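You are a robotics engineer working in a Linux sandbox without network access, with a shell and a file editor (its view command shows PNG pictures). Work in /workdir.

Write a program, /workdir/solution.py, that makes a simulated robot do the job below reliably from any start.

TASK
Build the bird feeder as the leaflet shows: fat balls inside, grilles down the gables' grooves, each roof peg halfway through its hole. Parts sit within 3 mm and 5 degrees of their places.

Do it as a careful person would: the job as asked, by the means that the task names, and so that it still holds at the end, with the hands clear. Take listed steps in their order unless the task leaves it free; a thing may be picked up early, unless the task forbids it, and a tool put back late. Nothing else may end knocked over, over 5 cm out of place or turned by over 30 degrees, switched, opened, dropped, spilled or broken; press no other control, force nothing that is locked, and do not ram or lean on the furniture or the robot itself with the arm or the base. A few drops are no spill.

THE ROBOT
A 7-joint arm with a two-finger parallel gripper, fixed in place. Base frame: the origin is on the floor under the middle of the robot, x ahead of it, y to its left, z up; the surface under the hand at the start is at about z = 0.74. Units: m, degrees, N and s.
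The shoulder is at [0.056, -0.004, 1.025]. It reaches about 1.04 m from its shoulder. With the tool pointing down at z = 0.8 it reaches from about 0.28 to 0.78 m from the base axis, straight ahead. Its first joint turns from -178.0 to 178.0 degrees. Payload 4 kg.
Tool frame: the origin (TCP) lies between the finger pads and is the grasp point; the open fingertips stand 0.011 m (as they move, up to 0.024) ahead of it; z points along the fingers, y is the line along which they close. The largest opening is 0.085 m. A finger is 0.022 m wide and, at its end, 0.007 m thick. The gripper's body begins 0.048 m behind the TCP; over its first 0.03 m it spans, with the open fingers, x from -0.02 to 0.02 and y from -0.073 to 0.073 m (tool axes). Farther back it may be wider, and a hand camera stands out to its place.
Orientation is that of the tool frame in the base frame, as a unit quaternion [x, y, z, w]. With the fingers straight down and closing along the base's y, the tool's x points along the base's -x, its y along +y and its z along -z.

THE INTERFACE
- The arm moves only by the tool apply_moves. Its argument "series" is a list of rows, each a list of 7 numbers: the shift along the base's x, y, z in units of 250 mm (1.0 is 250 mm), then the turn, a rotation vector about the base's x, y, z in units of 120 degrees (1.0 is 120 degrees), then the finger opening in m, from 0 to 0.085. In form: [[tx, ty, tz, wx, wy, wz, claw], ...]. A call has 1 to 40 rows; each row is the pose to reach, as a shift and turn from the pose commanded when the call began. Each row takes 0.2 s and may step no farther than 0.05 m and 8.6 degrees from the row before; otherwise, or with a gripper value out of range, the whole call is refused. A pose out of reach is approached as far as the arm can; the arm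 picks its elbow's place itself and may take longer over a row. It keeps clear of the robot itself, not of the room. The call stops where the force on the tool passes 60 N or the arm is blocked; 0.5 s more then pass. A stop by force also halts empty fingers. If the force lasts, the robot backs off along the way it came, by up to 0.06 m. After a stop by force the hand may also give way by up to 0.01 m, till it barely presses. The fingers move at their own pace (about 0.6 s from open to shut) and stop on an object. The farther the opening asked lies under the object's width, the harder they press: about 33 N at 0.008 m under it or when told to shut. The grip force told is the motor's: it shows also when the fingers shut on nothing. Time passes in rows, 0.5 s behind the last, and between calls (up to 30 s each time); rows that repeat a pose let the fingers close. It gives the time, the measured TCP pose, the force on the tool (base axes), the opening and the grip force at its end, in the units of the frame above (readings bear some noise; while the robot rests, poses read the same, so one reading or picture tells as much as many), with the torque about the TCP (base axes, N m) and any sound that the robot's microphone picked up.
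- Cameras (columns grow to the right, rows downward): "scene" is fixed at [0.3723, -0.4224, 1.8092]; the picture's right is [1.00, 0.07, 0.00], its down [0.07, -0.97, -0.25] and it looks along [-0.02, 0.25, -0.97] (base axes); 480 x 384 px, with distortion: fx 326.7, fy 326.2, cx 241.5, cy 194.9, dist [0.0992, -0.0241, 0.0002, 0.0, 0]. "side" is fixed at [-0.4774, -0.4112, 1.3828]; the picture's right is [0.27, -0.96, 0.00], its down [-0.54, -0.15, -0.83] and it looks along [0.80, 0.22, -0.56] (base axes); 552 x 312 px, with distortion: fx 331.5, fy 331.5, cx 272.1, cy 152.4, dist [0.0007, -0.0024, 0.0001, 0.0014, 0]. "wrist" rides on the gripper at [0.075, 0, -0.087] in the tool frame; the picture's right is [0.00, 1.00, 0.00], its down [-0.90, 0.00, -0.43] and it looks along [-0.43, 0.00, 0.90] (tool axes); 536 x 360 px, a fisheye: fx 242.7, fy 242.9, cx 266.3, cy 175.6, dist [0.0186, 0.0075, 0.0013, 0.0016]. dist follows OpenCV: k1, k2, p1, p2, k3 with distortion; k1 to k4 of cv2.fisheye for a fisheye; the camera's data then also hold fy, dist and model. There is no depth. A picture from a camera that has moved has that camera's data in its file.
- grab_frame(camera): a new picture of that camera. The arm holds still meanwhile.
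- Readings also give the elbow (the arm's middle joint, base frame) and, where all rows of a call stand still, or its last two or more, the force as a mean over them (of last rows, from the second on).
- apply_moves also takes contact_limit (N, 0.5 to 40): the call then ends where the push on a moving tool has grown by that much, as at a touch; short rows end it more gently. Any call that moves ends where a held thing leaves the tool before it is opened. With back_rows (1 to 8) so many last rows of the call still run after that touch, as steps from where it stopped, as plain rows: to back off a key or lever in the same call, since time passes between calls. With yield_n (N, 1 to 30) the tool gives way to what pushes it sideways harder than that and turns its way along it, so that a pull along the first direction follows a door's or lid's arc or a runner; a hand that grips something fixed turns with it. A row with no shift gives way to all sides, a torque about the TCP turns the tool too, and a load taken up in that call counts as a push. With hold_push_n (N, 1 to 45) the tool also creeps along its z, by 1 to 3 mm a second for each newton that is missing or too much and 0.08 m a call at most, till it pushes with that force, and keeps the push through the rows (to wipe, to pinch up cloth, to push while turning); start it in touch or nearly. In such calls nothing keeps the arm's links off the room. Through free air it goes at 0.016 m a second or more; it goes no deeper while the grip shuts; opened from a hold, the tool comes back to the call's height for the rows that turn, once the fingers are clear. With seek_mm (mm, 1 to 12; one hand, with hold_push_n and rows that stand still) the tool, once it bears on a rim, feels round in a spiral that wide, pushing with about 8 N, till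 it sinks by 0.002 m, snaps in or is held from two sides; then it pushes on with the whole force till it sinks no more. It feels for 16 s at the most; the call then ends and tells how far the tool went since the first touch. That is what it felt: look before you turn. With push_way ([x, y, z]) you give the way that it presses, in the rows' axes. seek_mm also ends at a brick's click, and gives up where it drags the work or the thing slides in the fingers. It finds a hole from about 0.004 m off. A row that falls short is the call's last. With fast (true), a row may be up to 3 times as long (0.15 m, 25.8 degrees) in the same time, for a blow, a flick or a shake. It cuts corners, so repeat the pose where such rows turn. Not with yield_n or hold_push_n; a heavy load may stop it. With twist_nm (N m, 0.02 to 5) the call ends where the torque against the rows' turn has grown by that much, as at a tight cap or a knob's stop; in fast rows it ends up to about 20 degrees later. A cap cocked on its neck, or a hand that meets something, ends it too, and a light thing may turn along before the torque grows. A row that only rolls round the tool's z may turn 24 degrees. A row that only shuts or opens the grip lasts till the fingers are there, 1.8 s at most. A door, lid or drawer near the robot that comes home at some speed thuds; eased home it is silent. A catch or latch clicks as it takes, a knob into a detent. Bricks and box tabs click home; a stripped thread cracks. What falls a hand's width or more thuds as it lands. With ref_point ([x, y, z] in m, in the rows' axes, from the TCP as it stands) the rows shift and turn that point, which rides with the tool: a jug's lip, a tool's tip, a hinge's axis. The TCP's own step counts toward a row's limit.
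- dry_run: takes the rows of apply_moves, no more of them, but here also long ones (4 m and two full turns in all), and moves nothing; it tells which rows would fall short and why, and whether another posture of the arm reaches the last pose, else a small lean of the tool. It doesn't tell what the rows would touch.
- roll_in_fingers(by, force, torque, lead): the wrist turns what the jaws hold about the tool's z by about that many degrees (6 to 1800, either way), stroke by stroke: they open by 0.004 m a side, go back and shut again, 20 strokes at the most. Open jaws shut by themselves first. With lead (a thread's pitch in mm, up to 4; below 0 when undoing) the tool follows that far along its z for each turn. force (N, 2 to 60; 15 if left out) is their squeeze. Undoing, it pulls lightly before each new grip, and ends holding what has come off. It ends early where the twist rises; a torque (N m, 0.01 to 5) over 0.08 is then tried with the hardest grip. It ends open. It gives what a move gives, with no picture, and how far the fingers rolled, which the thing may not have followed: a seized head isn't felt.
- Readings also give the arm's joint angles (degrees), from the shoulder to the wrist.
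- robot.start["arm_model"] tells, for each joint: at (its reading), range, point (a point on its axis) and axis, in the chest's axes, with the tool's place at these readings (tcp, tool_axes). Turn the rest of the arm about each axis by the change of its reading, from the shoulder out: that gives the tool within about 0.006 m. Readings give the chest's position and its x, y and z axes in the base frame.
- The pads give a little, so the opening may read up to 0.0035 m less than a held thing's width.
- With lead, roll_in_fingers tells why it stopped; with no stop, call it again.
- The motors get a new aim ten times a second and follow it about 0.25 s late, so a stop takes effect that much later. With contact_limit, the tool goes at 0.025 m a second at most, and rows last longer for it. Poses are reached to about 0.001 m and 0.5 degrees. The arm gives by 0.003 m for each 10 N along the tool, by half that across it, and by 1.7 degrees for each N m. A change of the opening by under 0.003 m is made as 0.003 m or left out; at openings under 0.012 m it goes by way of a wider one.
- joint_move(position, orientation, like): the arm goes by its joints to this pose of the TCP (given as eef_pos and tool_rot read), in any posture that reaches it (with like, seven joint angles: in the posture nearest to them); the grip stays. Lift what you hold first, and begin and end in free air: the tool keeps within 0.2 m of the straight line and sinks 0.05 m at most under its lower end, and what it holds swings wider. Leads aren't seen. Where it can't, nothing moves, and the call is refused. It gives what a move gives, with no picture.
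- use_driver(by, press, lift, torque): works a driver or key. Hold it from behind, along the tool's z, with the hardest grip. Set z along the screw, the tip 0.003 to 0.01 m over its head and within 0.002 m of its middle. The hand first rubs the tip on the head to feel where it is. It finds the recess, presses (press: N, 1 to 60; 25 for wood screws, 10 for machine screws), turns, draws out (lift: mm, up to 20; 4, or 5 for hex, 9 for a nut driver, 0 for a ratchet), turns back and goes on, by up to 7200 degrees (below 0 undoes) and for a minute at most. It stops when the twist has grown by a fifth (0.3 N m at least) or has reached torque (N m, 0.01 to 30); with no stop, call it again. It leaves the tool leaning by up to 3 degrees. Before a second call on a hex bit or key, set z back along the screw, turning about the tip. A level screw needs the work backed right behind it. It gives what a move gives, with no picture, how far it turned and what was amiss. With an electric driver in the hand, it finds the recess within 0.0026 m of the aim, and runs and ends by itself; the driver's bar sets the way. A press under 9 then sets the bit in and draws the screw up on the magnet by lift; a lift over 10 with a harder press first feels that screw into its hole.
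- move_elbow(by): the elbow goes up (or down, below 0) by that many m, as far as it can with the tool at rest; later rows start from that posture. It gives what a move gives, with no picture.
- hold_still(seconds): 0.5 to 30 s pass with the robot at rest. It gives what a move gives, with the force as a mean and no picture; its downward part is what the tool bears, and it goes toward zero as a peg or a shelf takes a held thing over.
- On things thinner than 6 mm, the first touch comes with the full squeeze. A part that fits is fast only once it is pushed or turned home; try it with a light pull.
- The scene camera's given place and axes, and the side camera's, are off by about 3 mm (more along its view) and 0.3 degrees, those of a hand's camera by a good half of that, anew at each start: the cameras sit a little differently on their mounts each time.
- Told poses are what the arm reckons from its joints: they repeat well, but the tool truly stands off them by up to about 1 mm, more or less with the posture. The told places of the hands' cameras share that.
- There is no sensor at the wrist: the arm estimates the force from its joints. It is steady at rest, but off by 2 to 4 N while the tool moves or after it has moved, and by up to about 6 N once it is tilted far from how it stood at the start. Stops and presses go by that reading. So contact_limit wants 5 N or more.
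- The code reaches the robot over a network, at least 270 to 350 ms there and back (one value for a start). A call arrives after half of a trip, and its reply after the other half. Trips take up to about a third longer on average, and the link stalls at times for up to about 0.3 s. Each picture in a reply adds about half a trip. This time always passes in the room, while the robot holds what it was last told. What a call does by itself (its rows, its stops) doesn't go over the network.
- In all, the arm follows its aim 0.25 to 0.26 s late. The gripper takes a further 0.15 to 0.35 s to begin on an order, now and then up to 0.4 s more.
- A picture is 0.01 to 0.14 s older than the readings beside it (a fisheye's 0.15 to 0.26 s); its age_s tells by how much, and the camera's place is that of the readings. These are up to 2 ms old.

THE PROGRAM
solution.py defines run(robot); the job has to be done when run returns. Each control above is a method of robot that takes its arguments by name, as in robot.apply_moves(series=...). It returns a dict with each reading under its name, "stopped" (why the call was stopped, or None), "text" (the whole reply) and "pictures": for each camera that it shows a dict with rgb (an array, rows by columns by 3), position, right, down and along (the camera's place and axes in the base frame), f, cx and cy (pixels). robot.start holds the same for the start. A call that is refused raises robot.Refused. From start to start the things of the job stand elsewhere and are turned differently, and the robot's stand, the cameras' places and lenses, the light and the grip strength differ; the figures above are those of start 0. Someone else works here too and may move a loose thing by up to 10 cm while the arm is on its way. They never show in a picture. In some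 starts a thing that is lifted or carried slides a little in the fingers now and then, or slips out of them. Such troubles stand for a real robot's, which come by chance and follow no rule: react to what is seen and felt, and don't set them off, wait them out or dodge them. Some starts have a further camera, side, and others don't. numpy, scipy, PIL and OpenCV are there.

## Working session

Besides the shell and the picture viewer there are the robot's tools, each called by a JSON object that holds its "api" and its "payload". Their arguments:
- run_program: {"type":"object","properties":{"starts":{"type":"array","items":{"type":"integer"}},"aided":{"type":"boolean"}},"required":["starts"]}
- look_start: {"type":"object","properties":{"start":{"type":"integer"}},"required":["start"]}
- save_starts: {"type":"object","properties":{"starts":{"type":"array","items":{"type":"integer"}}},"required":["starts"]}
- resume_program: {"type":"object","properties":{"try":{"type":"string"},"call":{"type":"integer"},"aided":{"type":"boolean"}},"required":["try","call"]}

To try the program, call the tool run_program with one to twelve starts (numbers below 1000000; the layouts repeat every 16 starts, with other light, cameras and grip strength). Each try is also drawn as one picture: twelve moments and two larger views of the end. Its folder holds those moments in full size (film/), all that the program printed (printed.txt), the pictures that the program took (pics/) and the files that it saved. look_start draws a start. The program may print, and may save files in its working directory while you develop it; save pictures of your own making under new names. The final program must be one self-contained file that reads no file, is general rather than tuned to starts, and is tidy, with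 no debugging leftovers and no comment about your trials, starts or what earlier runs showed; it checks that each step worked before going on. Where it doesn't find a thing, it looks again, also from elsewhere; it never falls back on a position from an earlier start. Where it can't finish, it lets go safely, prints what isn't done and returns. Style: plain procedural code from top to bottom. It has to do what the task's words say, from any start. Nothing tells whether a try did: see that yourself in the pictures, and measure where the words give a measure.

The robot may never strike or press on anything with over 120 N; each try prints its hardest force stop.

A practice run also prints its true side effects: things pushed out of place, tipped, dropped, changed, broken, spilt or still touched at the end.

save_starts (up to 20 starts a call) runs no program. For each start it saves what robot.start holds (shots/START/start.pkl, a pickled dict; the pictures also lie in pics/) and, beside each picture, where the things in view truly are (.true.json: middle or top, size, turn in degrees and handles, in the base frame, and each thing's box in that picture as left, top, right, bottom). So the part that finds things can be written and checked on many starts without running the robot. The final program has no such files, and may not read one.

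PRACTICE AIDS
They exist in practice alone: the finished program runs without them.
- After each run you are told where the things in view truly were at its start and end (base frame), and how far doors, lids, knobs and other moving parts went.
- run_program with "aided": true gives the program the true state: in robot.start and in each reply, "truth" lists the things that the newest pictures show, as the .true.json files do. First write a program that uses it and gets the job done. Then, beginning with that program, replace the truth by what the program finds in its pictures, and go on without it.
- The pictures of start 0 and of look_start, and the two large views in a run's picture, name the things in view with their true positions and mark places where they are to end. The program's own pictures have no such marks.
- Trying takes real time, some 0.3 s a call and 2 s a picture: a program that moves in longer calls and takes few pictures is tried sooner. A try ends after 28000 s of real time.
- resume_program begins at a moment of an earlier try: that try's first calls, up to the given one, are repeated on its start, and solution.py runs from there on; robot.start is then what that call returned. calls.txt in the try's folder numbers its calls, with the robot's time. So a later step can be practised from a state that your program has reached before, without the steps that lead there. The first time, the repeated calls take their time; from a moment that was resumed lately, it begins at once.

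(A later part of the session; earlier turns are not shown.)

```bash
cd /workdir && ls && wc -l src/*.py && cat src/a_geometry.py src/b_models.py
```

```text
build.py
cam.py
dev.py
fitdev.py
grille_set.pkl
lg.sh
m1.py
m2.py
m3.py
m4.py
m5.py
mkresume.py
moves.py
pics
runs
shots
slides.py
solution.py
src
start0
sub.py
summ.py
t1.py
t10.py
t2.py
t3.py
t4.py
t5.py
t6.py
t7.py
t8.py
t9.py
t_bench.py
t_col.py
t_cups.py
t_fit.py
t_fit2.py
t_grille.py
t_grille2.py
t_search.py
t_survey.py
t_zoom.py
tail_data.py
tail_exp1.py
tail_exp2.py
tail_log.py
tail_resume.py
tr.py
v
vs.py
x1.py
x2.py
x3.py
x4.py
x5.py
xlib.py
  144 src/a_geometry.py
  149 src/b_models.py
  342 src/c_sight.py
  157 src/d_motion.py
  161 src/e_find.py
  355 src/f_handle.py
  132 src/g_run.py
 1440 total
"""Builds the bird feeder in the leaflet's order, guided by the wrist camera.

Lengths are in mm, angles in degrees, poses are 4 x 4 matrices. Work is done in the bench frame:
its origin is the middle of the feeder floor's top, x runs along the floor and y toward the leaflet.
"""
from itertools import islice, product
from types import SimpleNamespace as Record

import cv2
import numpy as np
from numpy.linalg import inv, norm
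from scipy.spatial import ConvexHull
from scipy.spatial.transform import Rotation

X, Y, Z = np.eye(3)
TABLE, BOARD = -36.0, -24.0
S = Record()


# ---------------------------------------------------------------- poses and solids

def shift(x=0.0, y=0.0, z=0.0):
    T = np.eye(4)
    T[:3, 3] = x, y, z
    return T


def turn(x=0.0, y=0.0, z=0.0):
    T = np.eye(4)
    T[:3, :3] = cv2.Rodrigues(np.radians([x, y, z]))[0]
    return T


def apply(T, points):
    return np.asarray(points, float) @ T[:3, :3].T + T[:3, 3]


def turn_between(A, B):
    return Rotation.from_matrix(B[:3, :3] @ A[:3, :3].T).as_rotvec(degrees=True)


def nudge(T, step):
    """T shifted by step[:3] and turned about its own origin by the rotation vector step[3:]."""
    moved = turn(*step[3:]) @ T
    moved[:3, 3] = T[:3, 3] + step[:3]
    return moved


def difference(A, B):
    return np.r_[B[:3, 3] - A[:3, 3], turn_between(A, B)]


def bearing(vector):
    return np.degrees(np.arctan2(vector[1], vector[0]))


def wrap(angle):
    return (angle + 180) % 360 - 180


def box(x0, x1, y0, y1, z0, z1):
    return np.array(list(product((x0, x1), (y0, y1), (z0, z1))), float)


def ring(centre, radius, u=X, v=Y, count=24):
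    a = np.arange(count)[:, None] * 2 * np.pi / count
    return np.array(centre, float) + radius * (np.cos(a) * u + np.sin(a) * v)


def sphere(radius, count):
    k = np.arange(count) + 0.5
    z, a = 1 - 2 * k / count, 2.39996 * k
    return radius * np.c_[np.sqrt(1 - z * z) * np.cos(a), np.sqrt(1 - z * z) * np.sin(a), z]


def planes_of(points):
    return np.unique(ConvexHull(points).equations.round(5), axis=0)


def depth_in(planes, points):
    return -(points @ planes[:, :3].T + planes[:, 3]).max(axis=1)


def line(a, b, side, other):
    """Samples along an edge: place, direction and the normals of the two faces that meet there."""
    a, b = np.array(a, float), np.array(b, float)
    length = norm(b - a)
    count = int(max(1, round(0.8 * length ** 0.7)))
    share = (np.arange(count)[:, None] + 1) / (count + 1)
    return np.c_[a + share * (b - a), np.tile(np.r_[(b - a) / length, side, other], (count, 1))]


def mark(corners, normal):
    """The rim of a hole or pocket in a flat face."""
    return np.vstack([line(a, b, normal, normal) for a, b in zip(corners, np.roll(corners, 1, axis=0))])


def rectangle(x0, x1, y0, y1, z):
    return np.array([(x0, y0, z), (x1, y0, z), (x1, y1, z), (x0, y1, z)], float)


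def shape(solids, marks=()):
    """A rigid thing made of convex solids, with the edges by which a camera sees it."""
    planes = [planes_of(points) for points in solids]
    edges = list(marks)
    for k, points in enumerate(solids):
        hull = ConvexHull(points)
        normals = hull.equations[:, :3]
        for face, corner in product(range(len(normals)), range(3)):
            other = hull.neighbors[face, corner]
            if other > face and normals[face] @ normals[other] < 0.9999:
                samples = line(*points[np.delete(hull.simplices[face], corner)], normals[face], normals[other])
                for inside in planes[:k] + planes[k + 1:]:
                    samples = samples[depth_in(inside, samples[:, :3]) < -0.2]
                edges.append(samples)
    points = np.vstack(solids)
    return Record(solids=solids, planes=planes, edges=np.vstack(edges), points=points)


def placed(T, solids):
    return [apply(T, points) for points in solids]


DIRECTIONS = np.vstack([sphere(1, 120), np.eye(3), -np.eye(3)])


def obstacle_set(solids):
    ways = np.vstack([DIRECTIONS] + [planes_of(points)[:, :3] for points in solids if len(points) < 20])
    ways = -np.unique(ways.round(3), axis=0)
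    points, starts = np.vstack(solids), np.cumsum([0] + [len(points) for points in solids[:-1]])
    return Record(points=points, starts=starts, ways=ways, near=np.minimum.reduceat(points @ ways.T, starts))


def clearance(T, solids, obstacles):
    """A lower bound of the distance between solids carried at T and a set of obstacles."""
    points, starts = apply(T, np.vstack(solids)), np.cumsum([0] + [len(points) for points in solids[:-1]])
    axes = T[:3, :3].T
    own = np.vstack([axes, np.cross(axes[:, None], np.eye(3)).reshape(9, 3)])
    own = own[norm(own, axis=1) > 0.05]
    own = np.vstack([own, -own]) / np.tile(norm(own, axis=1), 2)[:, None]
    near = np.hstack([obstacles.near, np.minimum.reduceat(obstacles.points @ own.T, obstacles.starts)])
    far = np.maximum.reduceat(points @ np.vstack([obstacles.ways, own]).T, starts)
    return (near[:, None] - far).max(axis=2).min()


# ---------------------------------------------------------------- the kit and the gripper

def floor_shape():
    solids, marks = [box(-160, 160, -80, 80, -24, 0)], []
    for sx, sy in product((-1, 1), (-1, 1)):
        solids.append(box(86 * sx, 106.6 * sx, 55 * sy, 77 * sy, 0, 24))
    for x in (-88, 88):
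        marks.append(mark(rectangle(x - 8.5, x + 8.5, -20.5, 20.5, 0), Z))
    for x, radius in ((-132, 21), (-52, 13), (0, 13), (52, 13), (132, 21)):
        marks.append(mark(ring((x, 0, 0), radius, count=16), Z))
    return shape(solids, marks)


def gable_shape():
    """Origin between the shoulders, grooves toward +x."""
    body = np.vstack([box(-7.9, 7.9, -44.7, 44.7, 0, 91.9), rectangle(-7.9, 7.9, -12, 12, 109.4)])
    crown = np.vstack([box(-7.9, 7.9, -11.7, 11.7, 109.4, 140), rectangle(-7.9, 7.9, -9.7, 9.7, 142)])
    marks = [mark(ring((8 * s, 0, 125), 5.4, Y, Z, 12), s * X) for s in (-1, 1)]
    marks += [line((8, y, 0), (8, y, 96), X, X) for y in (-34, -28, 28, 34)]
    return shape([body, crown, box(-7.9, 7.9, -19.8, 19.8, -17, 0)], marks)


def grille_shape():
    frame = np.array([(-76, 2, -32), (76, 2, -32), (76, 2, 32), (-76, 2, 32)], float)
    marks = [mark(frame, Y), mark(frame * (1, -1, 1), -Y)]
    for x, side, face in product(np.arange(-4.5, 5) * 13.82, (-1.2, 1.2), (-Y, Y)):
        marks.append(line((x + side, 0, -32), (x + side, 0, 32), face, face)[1::3])
    return shape([box(-84, 84, -2, 2, -40, 40)], marks)


def rod_shape(length):
    return shape([np.vstack([ring((x, 0, 0), 5, Y, Z) for x in (-length / 2, length / 2)])])


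def cup_shape():
    return shape([np.vstack([ring((0, 0, z), 20) for z in (-15, 15)])], [mark(ring((0, 0, 15), 17, count=16), Z)])


def roof_shape():
    """Origin in the middle of the ridge's top."""
    shell = np.vstack([rectangle(-112, 112, -21.4, 21.4, 0), box(-112, 112, -72, 72, -38, -30.3)])
    windows = [mark(rectangle(x - 9, x + 9, -13, 13, 0), Z) for x in (-88, 88)]
    return shape([shell, box(-34.5, 34.5, -8.5, 8.5, 0, 17.7)], windows)


def fingertip(opening):
    """How far the fingertips stand ahead of the TCP."""
    return np.sqrt(57.15 ** 2 - (opening / 2 - 5.2) ** 2) - 32.7


def finger_solids(opening):
    half, tip = opening / 2, fingertip(opening)
    knuckle = 63 + 10 * opening / 85
    links = np.vstack([box(-18, 18, half + 3, half + 20, tip - 50, tip - 40),
                       box(-18, 18, 22, knuckle, -97, -55 + opening / 4)])
    finger = [box(-11, 11, half, half + 7, tip - 38, tip), box(-11, 11, half, half + 13.5, tip - 45, tip - 7), links]
    return finger + [points * (1, -1, 1) for points in finger]


PALM = [box(-19, 19, -42, 42, -107, -50), box(-52, -30, -17, 17, -126, -87),
        np.vstack([ring((0, 0, z), 39, count=12) for z in (-107, -240)]),
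        np.vstack([ring((0, 0, z), radius, count=12) for z, radius in ((-240, 50), (-280, 64), (-340, 64), (-375, 35))])]
CAMERA = [np.array([(x, y, z) for x, z in ((77, -115), (99, -105), (88, -82), (64, -93)) for y in (-14, 14)], float),
          np.array([(x, y, z) for x, z in ((30, -115), (30, -131), (77, -115), (70, -100)) for y in (-14, 14)], float),
          box(35, 80, -46, 46, -174, -144)]


def hand_solids(opening):
    return finger_solids(opening) + PALM + CAMERA


def facing(heading, lean=0.0, roll=0.0):
    """Fingers down, the camera looking toward heading; lean swings the fingers that way, roll to the side."""
    return turn(z=heading) @ turn(x=roll, y=-lean) @ turn(y=180)


def grasp(point, width, depth, lean, cost=0.0, heading=180):
    """A tool pose in a part's frame, with the fingertips so deep beyond a point."""
    return Record(tool=shift(*point) @ facing(heading, lean) @ shift(z=depth - fingertip(width)), cost=cost)


def kind_of(name, form, colour, width, **more):
    """What is known of a kind of part.

    Finding: rests, period and levels are how it may lie; slack is how far a first guess may be off; twins are poses
    that look nearly the same. Handling: spins are turns that leave it the same; entry is how far before its seat
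    it first meets its neighbours; rack is what holds it on the board."""
    kind = Record(name=name, shape=form, colour=colour, width=width, hulls=form.solids, rests=[np.eye(4)], period=180,
                  levels=(TABLE, BOARD, 0), twins=[], filling=None, round_about="", spins=[np.eye(4), turn(z=180)],
                  reach=420, rack=[], squeeze=9, gape=16, tip=np.zeros(3),
                  lead_in=None, short=0, sides=((180, 15), (300, 5)), play=(1, 0.7, 1, 0.25, 1.2, 0.3),
                  sliding=(4, 0.5, 4, 0.4, 6, 0.4))
    vars(kind).update(more)
    kind.hull_planes = [planes_of(points) for points in kind.hulls]
    return kind


def rod_kind(name, length, rail, depths, **more):
    hull = np.vstack([ring((x, 0, 0), 5.2, Y, Z, 8) for x in (-length / 2, length / 2)])
    rolls = product((0, 180), (0, -8, 8, -16, 16, -24, 24, -34, 34))
    return kind_of(name, rod_shape(length), "pale", 10, hulls=[hull], round_about="x", levels=(TABLE, BOARD, -14, 0),
                   slack=(4, 2, 2, 0, 1, 3), spins=[turn(x=x) @ turn(z=z) for z, x in rolls],
                   rack=[box(x - 3, x + 3, -15, 15, -15, -2) for x in (-rail, rail)],
                   grasps=[grasp((0, 0, 0), 10, depth, lean, 8 * k) for k, depth in enumerate(depths)
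                           for lean in (0, -12, 12)], **more)


def cup_kind(name, colour, filling):
    hull = np.vstack([ring((0, 0, z), 20.4, count=12) for z in (-15, 15)])
    return kind_of(name, cup_shape(), colour, 40, hulls=[hull], filling=filling, round_about="z", period=1,
                   rests=[np.eye(4), turn(y=35), turn(y=90)], slack=(4, 4, 3, 15, 15, 0),
                   twins=[turn(x=180)] + [turn(*a * way) for a in (45, 95) for way in ring((0, 0, 0), 1, count=6)],
                   spins=[turn(z=z) for z in range(0, 360, 12)], entry=5, short=5, play=(0.1, 0.3, 0.1, 0.1, 0.1, 0.1),
                   grasps=[grasp((0, 0, z), 40, 10, lean, z) for z in (5, 9) for lean in (0, -25, -38, -52, -60, 25, 40, 56)])


FLOOR = kind_of("floor", floor_shape(), "orange", 0, levels=(BOARD,), slack=(6, 6, 1, 0.1, 0.1, 2))
GABLE = kind_of("gable", gable_shape(), "green", 24, levels=(BOARD,), slack=(6, 8, 2, 1, 1, 6), spins=[np.eye(4)],
                rack=[box(-30, 30, -36, 36, -18, 0)], entry=17, tip=-17 * Z, sides=((180, 15), (360, 0)),
                grasps=[grasp((0, 0, 128), 24, 13, lean, 0, heading) for heading in (0, 180)
                        for lean in (0, -15, 15, 24, 32, 40)])
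BALL = kind_of("fat ball", shape([sphere(24.7, 150)]), "pale", 49, hulls=[sphere(25.6, 40)], round_about="xyz",
               period=1, levels=(TABLE, BOARD, -19, 0), slack=(3, 3, 3, 0, 0, 0), reach=560, squeeze=5, entry=38,
               play=(0.2, 0.5, 0.2, 0, 0, 0), sliding=(4, 0.5, 4, 0, 0, 0),
               spins=[turn(z=z) @ turn(x=x, y=y)
                      for z, x, y in product(range(0, 360, 15), (0, -12, 12, -24, 24), (0, -12, 12, -24, 24, -36, 36))],
               grasps=[grasp((0, 0, 0), 49, 10, 0)])
PERCH = rod_kind("perch", 200, 70, (7, 3.5), entry=12,
                 lead_in=Record(corner=(100, 0, -5), tilt=3, margin=2.0, push=0.9, depth=7, wiggle=0))
PEG = rod_kind("roof peg", 56, 18, (4.5, 3.2), entry=15, short=21, tip=28 * X, sides=((200, 15), (290, 5)),
               play=(0.7, 0.5, 0.15, 0.1, 0.2, 0.3), sliding=(3, 0.5, 0.15, 0.1, 0.2, 0.3))
SEED_CUP = cup_kind("sunflower seed cup", "red", "dark")
NUT_CUP = cup_kind("peanut cup", "yellow", "nutty")
GRILLE = kind_of("grille", grille_shape(), "grey", 4, levels=(BOARD,), slack=(14, 4, 1, 1, 1, 2), entry=110, tip=-40 * Z,
                 rack=[box(x - 13, x + 13, -12, 12, -40, -14) for x in (-78, 78)],
                 twins=[shift(-13.8), shift(13.8)] + [shift(z=13) @ turn(y=y) for y in (-10, 10)],
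                 sides=((180, 15), (270, 25)), play=(0, 0.7, 0, 0.25, 0, 0.3), sliding=None,
                 lead_in=Record(corner=(-84, 0, -40), tilt=8, margin=7.5, push=1.5, depth=20, wiggle=1.6),
                 grasps=[grasp((28, 0, 36), 4, 22, lean) for lean in (0, 10)])
ROOF = kind_of("roof", roof_shape(), "red", 17, levels=(BOARD,), slack=(8, 8, 2, 2, 2, 5), entry=33,
               grasps=[grasp((0, 0, 9), 17, 7 - abs(lean) / 5, lean) for lean in (0, -12, 12)])

LEAFLET = [(GABLE, shift(-88)), (GABLE, shift(88) @ turn(z=180)),
           (BALL, shift(0, 0, 21)), (BALL, shift(-52, 0, 21)), (BALL, shift(52, 0, 21)),
           (PERCH, shift(0, 66, 17)), (PERCH, shift(0, -66, 17)),
           (SEED_CUP, shift(-132, 0, 5)), (NUT_CUP, shift(132, 0, 5)),
           (GRILLE, shift(0, 31, 40)), (GRILLE, shift(0, -31, 40)),
           (ROOF, shift(0, 0, 118)), (PEG, shift(-88, 0, 125)), (PEG, shift(88, 0, 125) @ turn(z=180))]
```

```bash
cd /workdir && cat src/c_sight.py src/d_motion.py
```

```text
# ---------------------------------------------------------------- pictures

MOUNT = shift(75, 0, -87.35) @ turn(y=-25.5) @ turn(z=90)


def make_view(picture, opening):
    base = shift(*1000 * np.array(picture["position"]))
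    base[:3, :3] = Rotation.from_matrix(np.c_[picture["right"], picture["down"], picture["along"]]).as_matrix()
    rgb = cv2.GaussianBlur(picture["rgb"].astype(np.float32), (0, 0), 0.7)
    return Record(base=base, lens=picture, rgb=rgb, opening=opening, on_wrist=picture["model"] == "fisheye", maps={})


def camera_of(view):
    return inv(S.bench) @ view.base @ (S.mount_error if view.on_wrist else np.eye(4))


def tool_of(view):
    return inv(S.bench) @ view.base @ inv(MOUNT)


def project(view, points):
    """Pixels of points, and which of them lie in the picture."""
    x, y, z = apply(inv(camera_of(view)), points).T
    lens, k = view.lens, view.lens["dist"]
    radius = np.hypot(x, y) + 1e-9
    angle = np.minimum(np.arctan2(radius, z), 1.4)
    if view.on_wrist:
        scale = angle * np.polyval([k[3], k[2], k[1], k[0], 1], angle ** 2) / radius
    else:
        scale = np.tan(angle) * np.polyval([k[4], k[1], k[0], 1], np.tan(angle) ** 2) / radius
    pixels = np.c_[lens["f"] * x * scale + lens["cx"], lens["fy"] * y * scale + lens["cy"]]
    height, width = view.rgb.shape[:2]
    inside = (pixels > 3).all(axis=1) & (pixels < (width - 4, height - 4)).all(axis=1)
    return pixels, inside & (angle < (1.03 if view.on_wrist else 0.8))


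def sample(image, pixels):
    pixels = pixels.astype(np.float32)
    return cv2.remap(image, pixels[..., 0], pixels[..., 1], cv2.INTER_LINEAR)


def moved_planes(T, planes):
    return [p @ inv(T) for p in planes]


def hand_planes(view):
    if not view.on_wrist:
        return []
    if "hand" not in view.maps:
        view.maps["hand"] = [planes_of(points) for points in finger_solids(view.opening) + PALM[:1]]
    return moved_planes(tool_of(view), view.maps["hand"])


def hidden(points, eye, blockers, grow):
    """Which points a convex blocker, grown by so many mm, hides from the eye."""
    if not blockers or not len(points):
        return np.zeros(len(points), bool)
    planes, starts = np.vstack(blockers), np.cumsum([0] + [len(p) for p in blockers[:-1]])
    rate = (points - eye) @ planes[:, :3].T + 1e-9
    crossing = (grow - planes[:, :3] @ eye - planes[:, 3]) / rate
    enter = np.maximum.reduceat(np.where(rate < 0, crossing, 0), starts, axis=1)
    leave = np.minimum.reduceat(np.where(rate > 0, crossing, 1), starts, axis=1)
    return (np.maximum(enter, 0) < np.minimum(leave, 1)).any(axis=1)


def ramp(value, low, high):
    return np.clip((value - low) / (high - low), 0, 1)


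def colour_map(view, colour):
    """How well each pixel fits a colour, from 0 to 1, with the board's grey as white."""
    if colour not in view.maps:
        red, green, blue = np.log(cv2.GaussianBlur(view.rgb, (0, 0), 0.6) / S.white + 0.03).transpose(2, 0, 1)
        warm, sallow = red - green, 2 * green - red - blue
        view.maps[colour] = {
            "green": lambda: ramp(warm - 0.1 * ramp(green, -1.0, -1.6), -0.08, -0.22),
            "red": lambda: ramp(sallow, -0.25, -0.55),
            "yellow": lambda: ramp(sallow, 0.22, 0.55) * ramp(warm, -0.08, 0.0),
            "nutty": lambda: ramp(warm, 0.25, 0.38) * ramp(abs(sallow), 0.4, 0.22),
            "dark": lambda: ramp(green, -0.5, -0.9) * ramp(abs(sallow), 0.6, 0.35),
            "orange": lambda: ramp(warm, 0.2, 0.32) * ramp(abs(sallow), 0.35, 0.22),
            "pale": lambda: (ramp(sallow, 0.03, 0.09) * ramp(sallow, 0.45, 0.3) * ramp(warm, 0.02, 0.08)
                             * ramp(warm, 0.38, 0.28) * ramp(green, -1.6, -1.1)),
            "grey": lambda: ramp(np.hypot(warm, green - blue), 0.35, 0.15),
            "mesh": lambda: cv2.GaussianBlur(ramp(abs(green - cv2.GaussianBlur(green, (0, 0), 2.5)), 0.01, 0.06)
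                                             * cv2.erode(colour_map(view, "grey"), np.ones((5, 5))), (0, 0), 1.5),
        }[colour]().astype(np.float32)
    return view.maps[colour]


def visible_edges(kind, T, view, others):
    """Edge samples that a view shows of a part at T, in the part's frame, and which are on its outline."""
    eye = camera_of(view)[:3, 3]
    own_eye, edges = apply(inv(T), eye), kind.shape.edges
    sight = (own_eye - edges[:, :3]) / norm(own_eye - edges[:, :3], axis=1)[:, None]
    one, two = (sight * edges[:, 6:9]).sum(axis=1), (sight * edges[:, 9:12]).sum(axis=1)
    bend = (edges[:, 6:9] * edges[:, 9:12]).sum(axis=1)
    outline = one * two < 0
    crease = (np.minimum(one, two) > 0.08) & ((bend < 0.87) | (bend > 0.99999))
    keep = (outline | crease) & (abs((sight * edges[:, 3:6]).sum(axis=1)) < 0.995)
    edges, outline = edges[keep], outline[keep]
    points = apply(T, edges[:, :3])
    keep = project(view, points)[1] & ~hidden(edges[:, :3], own_eye, kind.shape.planes, -0.3)
    keep &= ~hidden(points, eye, hand_planes(view), 0.8) & ~hidden(points, eye, others, -0.5)
    return edges[keep], outline[keep]


def match_edges(kind, T, view, edges, outline, width):
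    """For each sample: its place, its pixels per mm across the edge, the offset seen and the trust in it."""
    points, R = apply(T, edges[:, :3]), T[:3, :3]
    pixels = project(view, points)[0]
    slopes = np.stack([project(view, points + 0.1 * axis)[0] - pixels for axis in np.eye(3)], axis=2) / 0.1
    along = np.einsum("nij,nj->ni", slopes, edges[:, 3:6] @ R.T)
    along /= norm(along, axis=1)[:, None] + 1e-9
    across = np.c_[along[:, 1], -along[:, 0]]
    gain = np.einsum("nij,ni->nj", slopes, across)
    outward = np.where((gain * ((edges[:, 6:9] + edges[:, 9:12]) @ R.T)).sum(axis=1) < 0, -1, 1)[:, None]
    across, gain = across * outward, gain * outward
    steps = np.arange(-2 * width - 3, 2 * width + 3.1, 0.5)
    strip = pixels[:, None] + steps[None, :, None] * across[:, None]
    profile = sum(sample(view.rgb, strip + k * along[:, None]) for k in (-1.5, 0, 1.5)) / 3
    tint = sample(colour_map(view, kind.colour), strip)
    deeper = sample(colour_map(view, kind.colour), strip[:, :-8] - 2 * across[:, None])
    contrast = norm(profile[:, 2:] - profile[:, :-2], axis=2)[:, 2:-2] / S.white.mean()
    before, here, after = contrast[:, :-2], contrast[:, 1:-1], contrast[:, 2:]
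    peak = (here > before) & (here >= after)
    offset = steps[4:-4] + peak * 0.25 * (before - after) / np.minimum(before - 2 * here + after, -1e-9)
    inner, outer = np.maximum(tint[:, :-8], deeper), tint[:, 8:]
    fitting = np.where(outline[:, None] & (kind.colour != "grey"), inner * (1 - 0.6 * outer), np.maximum(inner, outer))
    trust = peak * here ** 2 / (here ** 2 + 0.04 ** 2) * (0.1 + 0.9 * fitting) * np.exp(-(offset / width) ** 2 / 4)
    best = (trust * np.sqrt(here) * np.exp(-(offset / width) ** 2 / 4)).argmax(axis=1)
    index = np.arange(len(best))
    return points, gain, offset[index, best], trust[index, best]


def fit(kind, T, views, spread, frame=None, others=(), widths=(5, 3.5, 2.5, 1.7, 1.2, 0.9, 0.9)):
    """Moves a part's pose until its edges lie on those in the views.

    spread is how far it may be off along and about the axes of frame. Gives the pose and the share of edges seen."""
    frame = shift(*T[:3, 3]) if frame is None else frame
    total, support, shown = np.zeros(6), 0.0, []
    for step, width in enumerate(widths):
        if step % 3 == 0:
            shown = [(view, *visible_edges(kind, T, view, list(others))) for view in views]
        matches = [match_edges(kind, T, *entry, width) for entry in shown if len(entry[1])]
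        if sum(len(m[0]) for m in matches) < 6:
            return T, 0.0
        points, gain, offset, trust = (np.concatenate(column) for column in zip(*matches))
        gain = gain @ frame[:3, :3]
        rows = np.c_[gain, np.radians(np.cross(apply(inv(frame), points), gain))]
        weight = trust * min(1.0, 100 / len(trust)) / max(1.0, width / 2) ** 2
        stiffness = 1 / np.square(spread)
        change = np.linalg.solve((rows.T * weight) @ rows + np.diag(stiffness),
                                 (rows.T * weight) @ offset - stiffness * total)
        total += change
        T = frame @ shift(*change[:3]) @ turn(*change[3:]) @ inv(frame) @ T
        support = trust.sum() / (len(trust) + 5)
    return T, support


def calibrate(kind, T, views):
    """Fits the floor's pose and the wrist camera's true seat together; each view may be a little off by itself."""
    total, stiffness = np.zeros(12), 1 / np.square([9, 9, 9, 0.1, 0.1, 3, 1.5, 1.5, 2, 0.2, 0.2, 0.2])
    scatter = np.diag(1 / np.square([0.3, 0.3, 0.3, 0.06, 0.06, 0.06]))
    for width in (4, 3, 2, 1.5, 1, 1, 0.8, 0.8):
        normal, pull = np.diag(stiffness), -stiffness * total
        for view in views:
            edges, outline = visible_edges(kind, T, view, [])
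            if len(edges) < 30:
                continue
            points, gain, offset, trust = match_edges(kind, T, view, edges, outline, width)
            camera = camera_of(view)
            turned = gain @ camera[:3, :3]
            rows = np.c_[gain, np.radians(np.cross(points - T[:3, 3], gain)),
                         -turned, -np.radians(np.cross(apply(inv(camera), points), turned))]
            square, side = (rows.T * trust) @ rows, (rows.T * trust) @ offset
            slack = square[:, 6:] @ inv(square[6:, 6:] + scatter)
            normal, pull = normal + square - slack @ square[6:], pull + side - slack @ side[6:]
        change = np.linalg.solve(normal, pull)
        total += change
        T = nudge(T, change[:6])
        S.mount_error = S.mount_error @ shift(*change[6:9]) @ turn(*change[9:])
    return T


def without(view, image, solids):
    """A copy of an image with the solids' pixels set to 0."""
    image = image.copy()
    for points in solids:
        pixels, inside = project(view, (points[:, None] + points[::1 + len(points) // 16]).reshape(-1, 3) / 2)
        if inside.any():
            cv2.fillConvexPoly(image, cv2.convexHull(pixels.round().astype(np.int32)), 0)
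    return image


def clear_of_hand(view):
    """1 where a picture shows the room, 0 where it shows the gripper."""
    if "clear" not in view.maps:
        hand = placed(tool_of(view), finger_solids(view.opening) + PALM[:1]) if view.on_wrist else []
        view.maps["clear"] = without(view, np.ones(view.rgb.shape[:2], np.float32), hand)
    return view.maps["clear"]


def from_above(views, images, xs, ys, z):
    """The mean of the views' images over a level grid, and how many views see each cell."""
    gx, gy = np.meshgrid(xs, ys)
    total, count = 0.0, 0.0
    for view, image in zip(views, images):
        pixels, inside = project(view, np.c_[gx.ravel(), gy.ravel(), np.full(gx.size, z)])
        pixels = pixels.reshape(*gx.shape, 2)
        weight = inside.reshape(gx.shape) * sample(clear_of_hand(view), pixels)
        total, count = total + weight * sample(image, pixels), count + weight
    return (total / (count + 1e-6)).astype(np.float32), count


def floor_guesses(views):
    """Likely poses of the wooden floor on its grey board, seen in the base frame, the best first."""
    xs, ys = np.arange(-300, 1100, 5.0), np.arange(-900, 900, 5.0)
    u, v = np.meshgrid(np.arange(-300, 301, 5), np.arange(-300, 301, 5))
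    tones = [np.log((view.rgb[..., 1] + 8) / (view.rgb[..., 2] + 8)) for view in views]
    tone, count = from_above(views, [np.clip(t - np.median(t), -0.4, 0.4) for t in tones], xs, ys, -8)
    guesses = []
    for yaw in range(0, 180, 3):
        x, y = apply(turn(z=-yaw), np.c_[u.ravel(), v.ravel(), np.zeros(u.size)]).T[:2].reshape(2, *u.shape)
        wood = (abs(x) < 156) & (abs(y) < 76)
        rim = (abs(x) < 200) & (abs(y) < 120) & ((abs(x) > 168) | (abs(y) > 88))
        score = cv2.filter2D(tone, -1, (wood / wood.sum() - rim / rim.sum()).astype(np.float32)) * (count > 0.5)
        row, column = np.unravel_index(score.argmax(), score.shape)
        away = bearing((xs[column], ys[row])) - 90
        guesses.append((score.max(), shift(xs[column], ys[row]) @ turn(z=away + wrap(2 * (yaw - away)) / 2)))
    return [T for _, T in sorted(guesses, key=lambda guess: -guess[0])]


def board_white(view, floor):
    """The board's colour, read along the floor's near side."""
    points = [(x, y, BOARD) for x in range(-190, 150, 6) for y in range(-125, -94, 6)]
    pixels, inside = project(view, apply(floor, points))
    inside &= sample(clear_of_hand(view), pixels[None])[0] > 0.5
    return np.median(sample(view.rgb, pixels[None])[0][inside], axis=0) if inside.sum() > 40 else None


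def probes(kind, R):
    """Points just inside and just beside the outline that a part turned by R shows from above, with their weights."""
    corners = apply(R, kind.shape.points)
    low, high = corners.min(axis=0), corners.max(axis=0)
    points = np.random.default_rng(0).uniform(low - (12, 12, 0), high + (12, 12, 0), (30000, 3))
    depth = np.max([depth_in(planes, points) for planes in moved_planes(R, kind.shape.planes)], axis=0)
    outline = ConvexHull(corners[:, :2]).equations
    beyond = (points[:, :2] @ outline[:, :2].T + outline[:, 2]).max(axis=1)
    inside = points[(depth > 1) & (beyond > -12)][:60]
    beside = points[(beyond > 4) & (depth > -12) & (points[:, 2] > low[2] + min(0.5 * (high[2] - low[2]), 70) - 20)][:60]
    weights = np.r_[np.full(len(inside), 1 / len(inside)), np.full(len(beside), -0.8 / len(beside))]
    return np.vstack([inside, beside]), weights


def likely_places(kind, views, known):
    """Resting poses at which the views show the part's colour inside it and not around it, the best first."""
    cell, pad = 4, 38
    xs, ys = np.arange(-440.0, kind.reach, cell), np.arange(-290.0, 150, cell)
    colour = "mesh" if kind.colour == "grey" else kind.colour
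    images = [without(view, colour_map(view, colour), known) for view in views]
    layers, poses = {}, []
    best, choice = np.zeros((len(ys), len(xs)), np.float32), np.zeros((len(ys), len(xs)), int)
    for rest in kind.rests:
        points, weights = probes(kind, rest)
        lowest, reach = apply(rest, kind.shape.points)[:, 2].min(), norm(points[:, :2], axis=1).max()
        for yaw, level in product(np.arange(0, kind.period if rest[2, 2] > 0.9 else 360, max(3, 360 / reach)), kind.levels):
            poses.append(shift(z=level - lowest) @ turn(z=yaw) @ rest)
            score = np.zeros_like(best)
            cells = np.round(apply(poses[-1] @ inv(rest), points) / cell).astype(int)
            for (i, j, k), weight in zip(cells, weights.astype(np.float32)):
                if k not in layers:
                    mean, count = from_above(views, images, xs, ys, k * cell)
                    layers[k] = np.pad(mean * count / (count + 0.5), pad + 2)
                score += weight * layers[k][pad + 2 + j:, pad + 2 + i:][:len(ys), :len(xs)]
            choice[score > best] = len(poses) - 1
            best = np.maximum(best, score)
    places = []
    while len(places) < 7 and best.max() > 0.08:
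        row, column = np.unravel_index(best.argmax(), best.shape)
        places.append((best.max(), shift(xs[column], ys[row]) @ poses[choice[row, column]]))
        cv2.circle(best, (int(column), int(row)), 6, 0, -1)
    return places


def clutter(views, points):
    """How far all views show outlines at some points, from 0 to 1: a sign that an unknown thing stands there."""
    seen = []
    for view in views:
        if "busy" not in view.maps:
            tone = cv2.GaussianBlur(np.log(view.rgb + 10), (0, 0), 1.0)
            slope = norm(np.dstack([cv2.Sobel(tone, -1, 1, 0), cv2.Sobel(tone, -1, 0, 1)]), axis=2) / 8
            view.maps["busy"] = cv2.GaussianBlur(cv2.dilate(ramp(slope, 0.06, 0.16), np.ones((9, 9))), (0, 0), 4)
        seen.append(sample(view.maps["busy"], project(view, points)[0][None])[0])
    return np.min(seen, axis=0).mean()


def cup_agreement(kind, T, views, others):
    """How well the views show a cup's colour on its wall and bottom, and its seeds in its mouth."""
    disc = np.vstack([ring((0, 0, 0), r, count=r) for r in (5, 11)])
    wall = np.vstack([ring((0, 0, z), 20, count=14) for z in (-9, 0, 9)])
    points = apply(T, np.vstack([disc + 12 * Z, disc - 15 * Z, wall]))
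    normals = np.vstack([0 * disc + Z, 0 * disc - Z, wall * (0.05, 0.05, 0)]) @ T[:3, :3].T
    mouth, total, weight = np.arange(len(points)) < len(disc), 0.0, 0.1
    for view in views:
        eye, (pixels, inside) = camera_of(view)[:3, 3], project(view, points)
        square = ramp(((eye - points) * normals).sum(axis=1) / norm(eye - points, axis=1), 0.25, 1)
        square *= inside & ~hidden(points, eye, hand_planes(view) + list(others), 0)
        seen = [sample(colour_map(view, colour), pixels[None])[0] for colour in (kind.filling, kind.colour)]
        total, weight = total + square @ np.where(mouth, *seen), weight + square.sum()
    return total / weight


def grooves_forward(T, views, others):
    """A gable's pose, turned so that +x is the face on which the views show grooves."""
    evidence = 0.0
    for (sign, pose), view in product(((1, T), (-1, T @ turn(z=180))), views):
        edges, outline = visible_edges(GABLE, pose, view, others)
        sight = (inv(pose) @ camera_of(view))[:3, 3] - edges[:, :3]
        grooves = (edges[:, 6] + edges[:, 9] > 1.99) & (edges[:, 2] < 100) & (sight[:, 0] > 0.28 * norm(sight, axis=1))
        if grooves.any():
            evidence += sign * (match_edges(GABLE, pose, view, edges[grooves], outline[grooves], 1.2)[3] - 0.38).sum()
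    note('grooves', np.round(evidence, 2))
    return T if evidence > -2 else T @ turn(z=180)


def best_fit(kind, T, views, others, slack, frame=None, tries=8, twins=()):
    """The best of many fits begun around T. slack is how far it may be off, in the axes of frame or its own."""
    random, best = np.random.default_rng(1), (T, -1.0)
    for round_ in range(2):
        centre = best[0]
        own = centre if frame is None else frame
        steps = [np.zeros(6)] + list(random.normal(size=(tries - 1, 6)) * slack / (1 + round_))
        starts = [own @ shift(*step[:3]) @ turn(*step[3:]) @ inv(own) @ centre for step in steps]
        for start in starts + [centre @ twin for twin in twins]:
            pose, support = fit(kind, start, views, np.add(slack, 0.02), start if frame is None else frame, others)
            support *= cup_agreement(kind, pose, views, others) if kind.filling else 1
            if support > best[1]:
                best = pose, support
    return best


# ---------------------------------------------------------------- moving the arm

SHOULDER, UPPER_ARM, FOREARM, WRIST = np.array([60.0, 0.0, 1025.0]), 420.8, 314.3, 309.5
ROOM = [box(-405, 900, -265, 400, -100, TABLE), box(-370, 370, -225, 115, TABLE, BOARD),
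        np.vstack([rectangle(-190, 350, 122, 400, TABLE), rectangle(-190, 350, 270, 400, 235)]),
        apply(shift(-490) @ turn(z=13.9), box(-200, 0, -1100, 600, -100, 900))]


class Trouble(Exception):
    """A step didn't go as planned."""


def angles_of(T):
    """The heading, lean and roll of a tool pose; the heading runs through the turns that the wrist can make."""
    pointing = T[:3, 2]
    axis = np.cross(-Z, pointing)
    swing = axis / (norm(axis) + 1e-9) * np.degrees(np.arccos(np.clip(-pointing[2], -1, 1)))
    heading = bearing(-(turn(*-swing) @ T)[:3, 0])
    wrist = T[:3, 3] - WRIST * pointing
    inward = 270 + wrap(bearing(apply(inv(S.bench), SHOULDER) - wrist) - 270)
    roll, lean, _ = apply(turn(z=-heading), swing)
    return np.array([inward + wrap(heading - inward), -lean, roll])


def posture(T):
    """The joint angles that reach a tool pose with the elbow up, or None if it's too near a limit."""
    B = S.bench @ T
    wrist = B[:3, 3] - WRIST * B[:3, 2] - SHOULDER
    span = norm(wrist)
    if not 262 < span < 716:
        return None
    elbow = np.degrees(np.arccos((span ** 2 - UPPER_ARM ** 2 - FOREARM ** 2) / (2 * UPPER_ARM * FOREARM)))
    shoulder = np.degrees(np.arccos(wrist[2] / span)
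                          - np.arccos((UPPER_ARM ** 2 + span ** 2 - FOREARM ** 2) / (2 * UPPER_ARM * span)))
    hand = (turn(z=bearing(wrist)) @ turn(y=shoulder + elbow))[:3, :3].T @ B[:3, :3]
    twist, bend = bearing(hand[:, 2]), np.degrees(np.arccos(np.clip(hand[2, 2], -1, 1)))
    spin = wrap(180 - bearing((-hand[2, 0], hand[2, 1])))
    if not 12 < bend < 112 or abs(twist) > 85 or abs(spin) > 165:
        return None
    return [bearing(wrist), shoulder, 0.0, elbow, -twist, bend, spin]


def read(reply):
    base = shift(*1000 * np.array(reply["eef_pos"]))
    base[:3, :3] = Rotation.from_quat(reply["tool_rot"]).as_matrix()
    S.reply, S.tool, S.width = reply, inv(S.bench) @ base, 1000 * reply["width"]


def pose_along(steps, T):
    """The pose on a chain of steps that lies nearest to T."""
    poses = [nudge(A, difference(A, B) * share) for A, B in zip(steps, steps[1:])
             for share in np.linspace(0, 1, 2 + int(8 * norm(difference(A, B))))]
    return min(poses, key=lambda P: norm(difference(P, T)))


def move(*targets, opening=None, pace=40.0, rest=0, **options):
    """Goes straight from pose to pose, so many mm a row. Gives None, or why it stopped short."""
    S.opening = S.opening if opening is None else float(np.clip(opening, 0, 85))
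    steps = [S.aim]
    for target in targets or [S.aim]:
        start, way = steps[-1], difference(steps[-1], target)
        count = int(max(1, np.ceil(norm(way[:3]) / pace), np.ceil(norm(way[3:]) / min(8, pace / 4))))
        steps += [nudge(start, way * k / count) for k in range(1, count + 1)]
    steps += steps[-1:] * rest
    for first in range(0, len(steps) - 1, 20):
        chain = [S.aim] + steps[first + 1:first + 21]
        rows = [difference(S.bench @ S.aim, S.bench @ T) / (250, 250, 250, 120, 120, 120) for T in chain[1:]]
        read(S.robot.apply_moves(series=[row.tolist() + [S.opening / 1000] for row in rows], **options))
        error = difference(chain[-1], S.tool)
        if S.reply["stopped"] and "contact_limit" in options and norm(S.reply["ft_force"]) < 45:
            S.aim = pose_along(chain, S.tool)
        elif S.reply["stopped"] or norm(error) > 4:
            note('   short', error, p6(chain[-1])[:3], angles_of(chain[-1]), S.reply['joint angles'], S.reply['text'][:150])
            S.aim = S.tool
        else:
            S.aim = chain[-1]
            continue
        return S.reply["stopped"] or "the arm fell short"
    return None


def surroundings(without=()):
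    """Everything on the bench that the hand must keep clear of."""
    solids = ROOM + S.racks
    for part in S.parts:
        if part.pose is not None and part is not S.held and not any(part is other for other in without):
            solids = solids + placed(part.pose, part.kind.hulls)
    return obstacle_set(solids)


def carried_solids():
    return hand_solids(S.width) + (placed(S.grip, S.held.kind.hulls) if S.held else [])


def route(A, B, obstacles):
    """The lowest, shortest way from A to B that keeps its distance from everything, or None."""
    solids, start, end = carried_solids(), angles_of(A), angles_of(B)
    length = max(norm(B[:3, 3] - A[:3, 3]), 2.5 * norm(end - start), 1.0)
    first, last = (min(15.0, clearance(T, solids, obstacles) - 1.5) for T in (A, B))
    detours = product((0, 20, 45, 75, 110, 150, 200), (0, -50, -100, -160), (0.35, 0.1, 0.0), (0, 1))
    for up, aside, slope, upright in sorted(detours, key=lambda d: 1.5 * d[0] - d[1] - 20 * d[2] + 70 * d[3]):
        rise = np.array([0, aside, up])
        height = max(norm(rise), 2.5 * upright * norm([start[1:], end[1:]], axis=1).max())
        corners = np.array([(0, 0), (slope, 1), (1 - slope, 1), (1, 0)])
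        stations = [(a + (b - a) * k / count, k == count) for a, b in zip(corners, corners[1:])
                    for count in [int(np.ceil(norm((b - a) * (length, height)) / 18))] for k in range(1, count + 1)]
        path = []
        for k, ((share, lift), corner) in enumerate(stations):
            angles = (start + share * (end - start)) * (1 - upright * lift * np.array([0, 1, 1]))
            T = shift(*A[:3, 3] + share * (B - A)[:3, 3] + lift * rise) @ facing(*angles)
            gap = clearance(T, solids, obstacles) if posture(T) or k < len(stations) / 4 else -np.inf
            if gap < min(15.0, min(first + share * length / 4, last + (1 - share) * length / 4) - lift * aside / 4):
                break
            path += [T] * int(corner or k % 2 or gap < 25) + [T] * int(corner and gap < 25)
        else:
            return path
    return None


def risen(T, obstacles):
    """A pose itself or, if it reaches in among other things, the nearest free one straight above it."""
    solids = carried_solids()
    if clearance(T, solids, obstacles) > 0.5:
        return T
    return next((P for up in range(10, 140, 10) for P in [shift(z=up) @ T] if clearance(P, solids, obstacles) > 12), T)


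def travel(target, opening=None):
    obstacles = surroundings()
    A, B = risen(S.aim, obstacles), risen(target, obstacles)
    path = route(A, B, obstacles)
    if path is None:
        raise Trouble("no free way")
    stopped = move(*[A, A] * (A is not S.aim), *path, *[B, target] * (B is not target), opening=opening)
    if stopped:
        raise Trouble(stopped)


def look(camera="wrist"):
    return make_view(S.robot.grab_frame(camera=camera)["pictures"][camera], S.width)


def look_at(point, distance, heading=270, lean=0, roll=0, blockers=()):
    """A wrist picture of a point, from about so far beyond the fingers, as near that way as the arm can stand."""
    obstacles, solids = surroundings(), carried_solids()
    changes = product((0, 40, 90), (0, -25, 25, -50, 50), (0, -12, 12, -25, 25, -38, 38), (0, -12, 12, -25, 25))
    changes = sorted(changes, key=lambda c: norm(np.multiply(c, (0.4, 0.6, 1, 1))))
    poses = (T for screens, (farther, *change) in product((list(blockers), []), changes)
             for T in [shift(*point) @ facing(*np.add((heading, lean, roll), change)) @ shift(-35, 0, -distance - farther)]
             if posture(T) and not hidden(np.array([point]), (T @ MOUNT)[:3, 3], screens, 2)[0]
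             and clearance(T, solids, obstacles) > 16)
    for T in islice(poses, 8):
        if route(risen(S.aim, obstacles), T, obstacles):
            travel(T)
            return look()
    raise Trouble("no place to look from")
```

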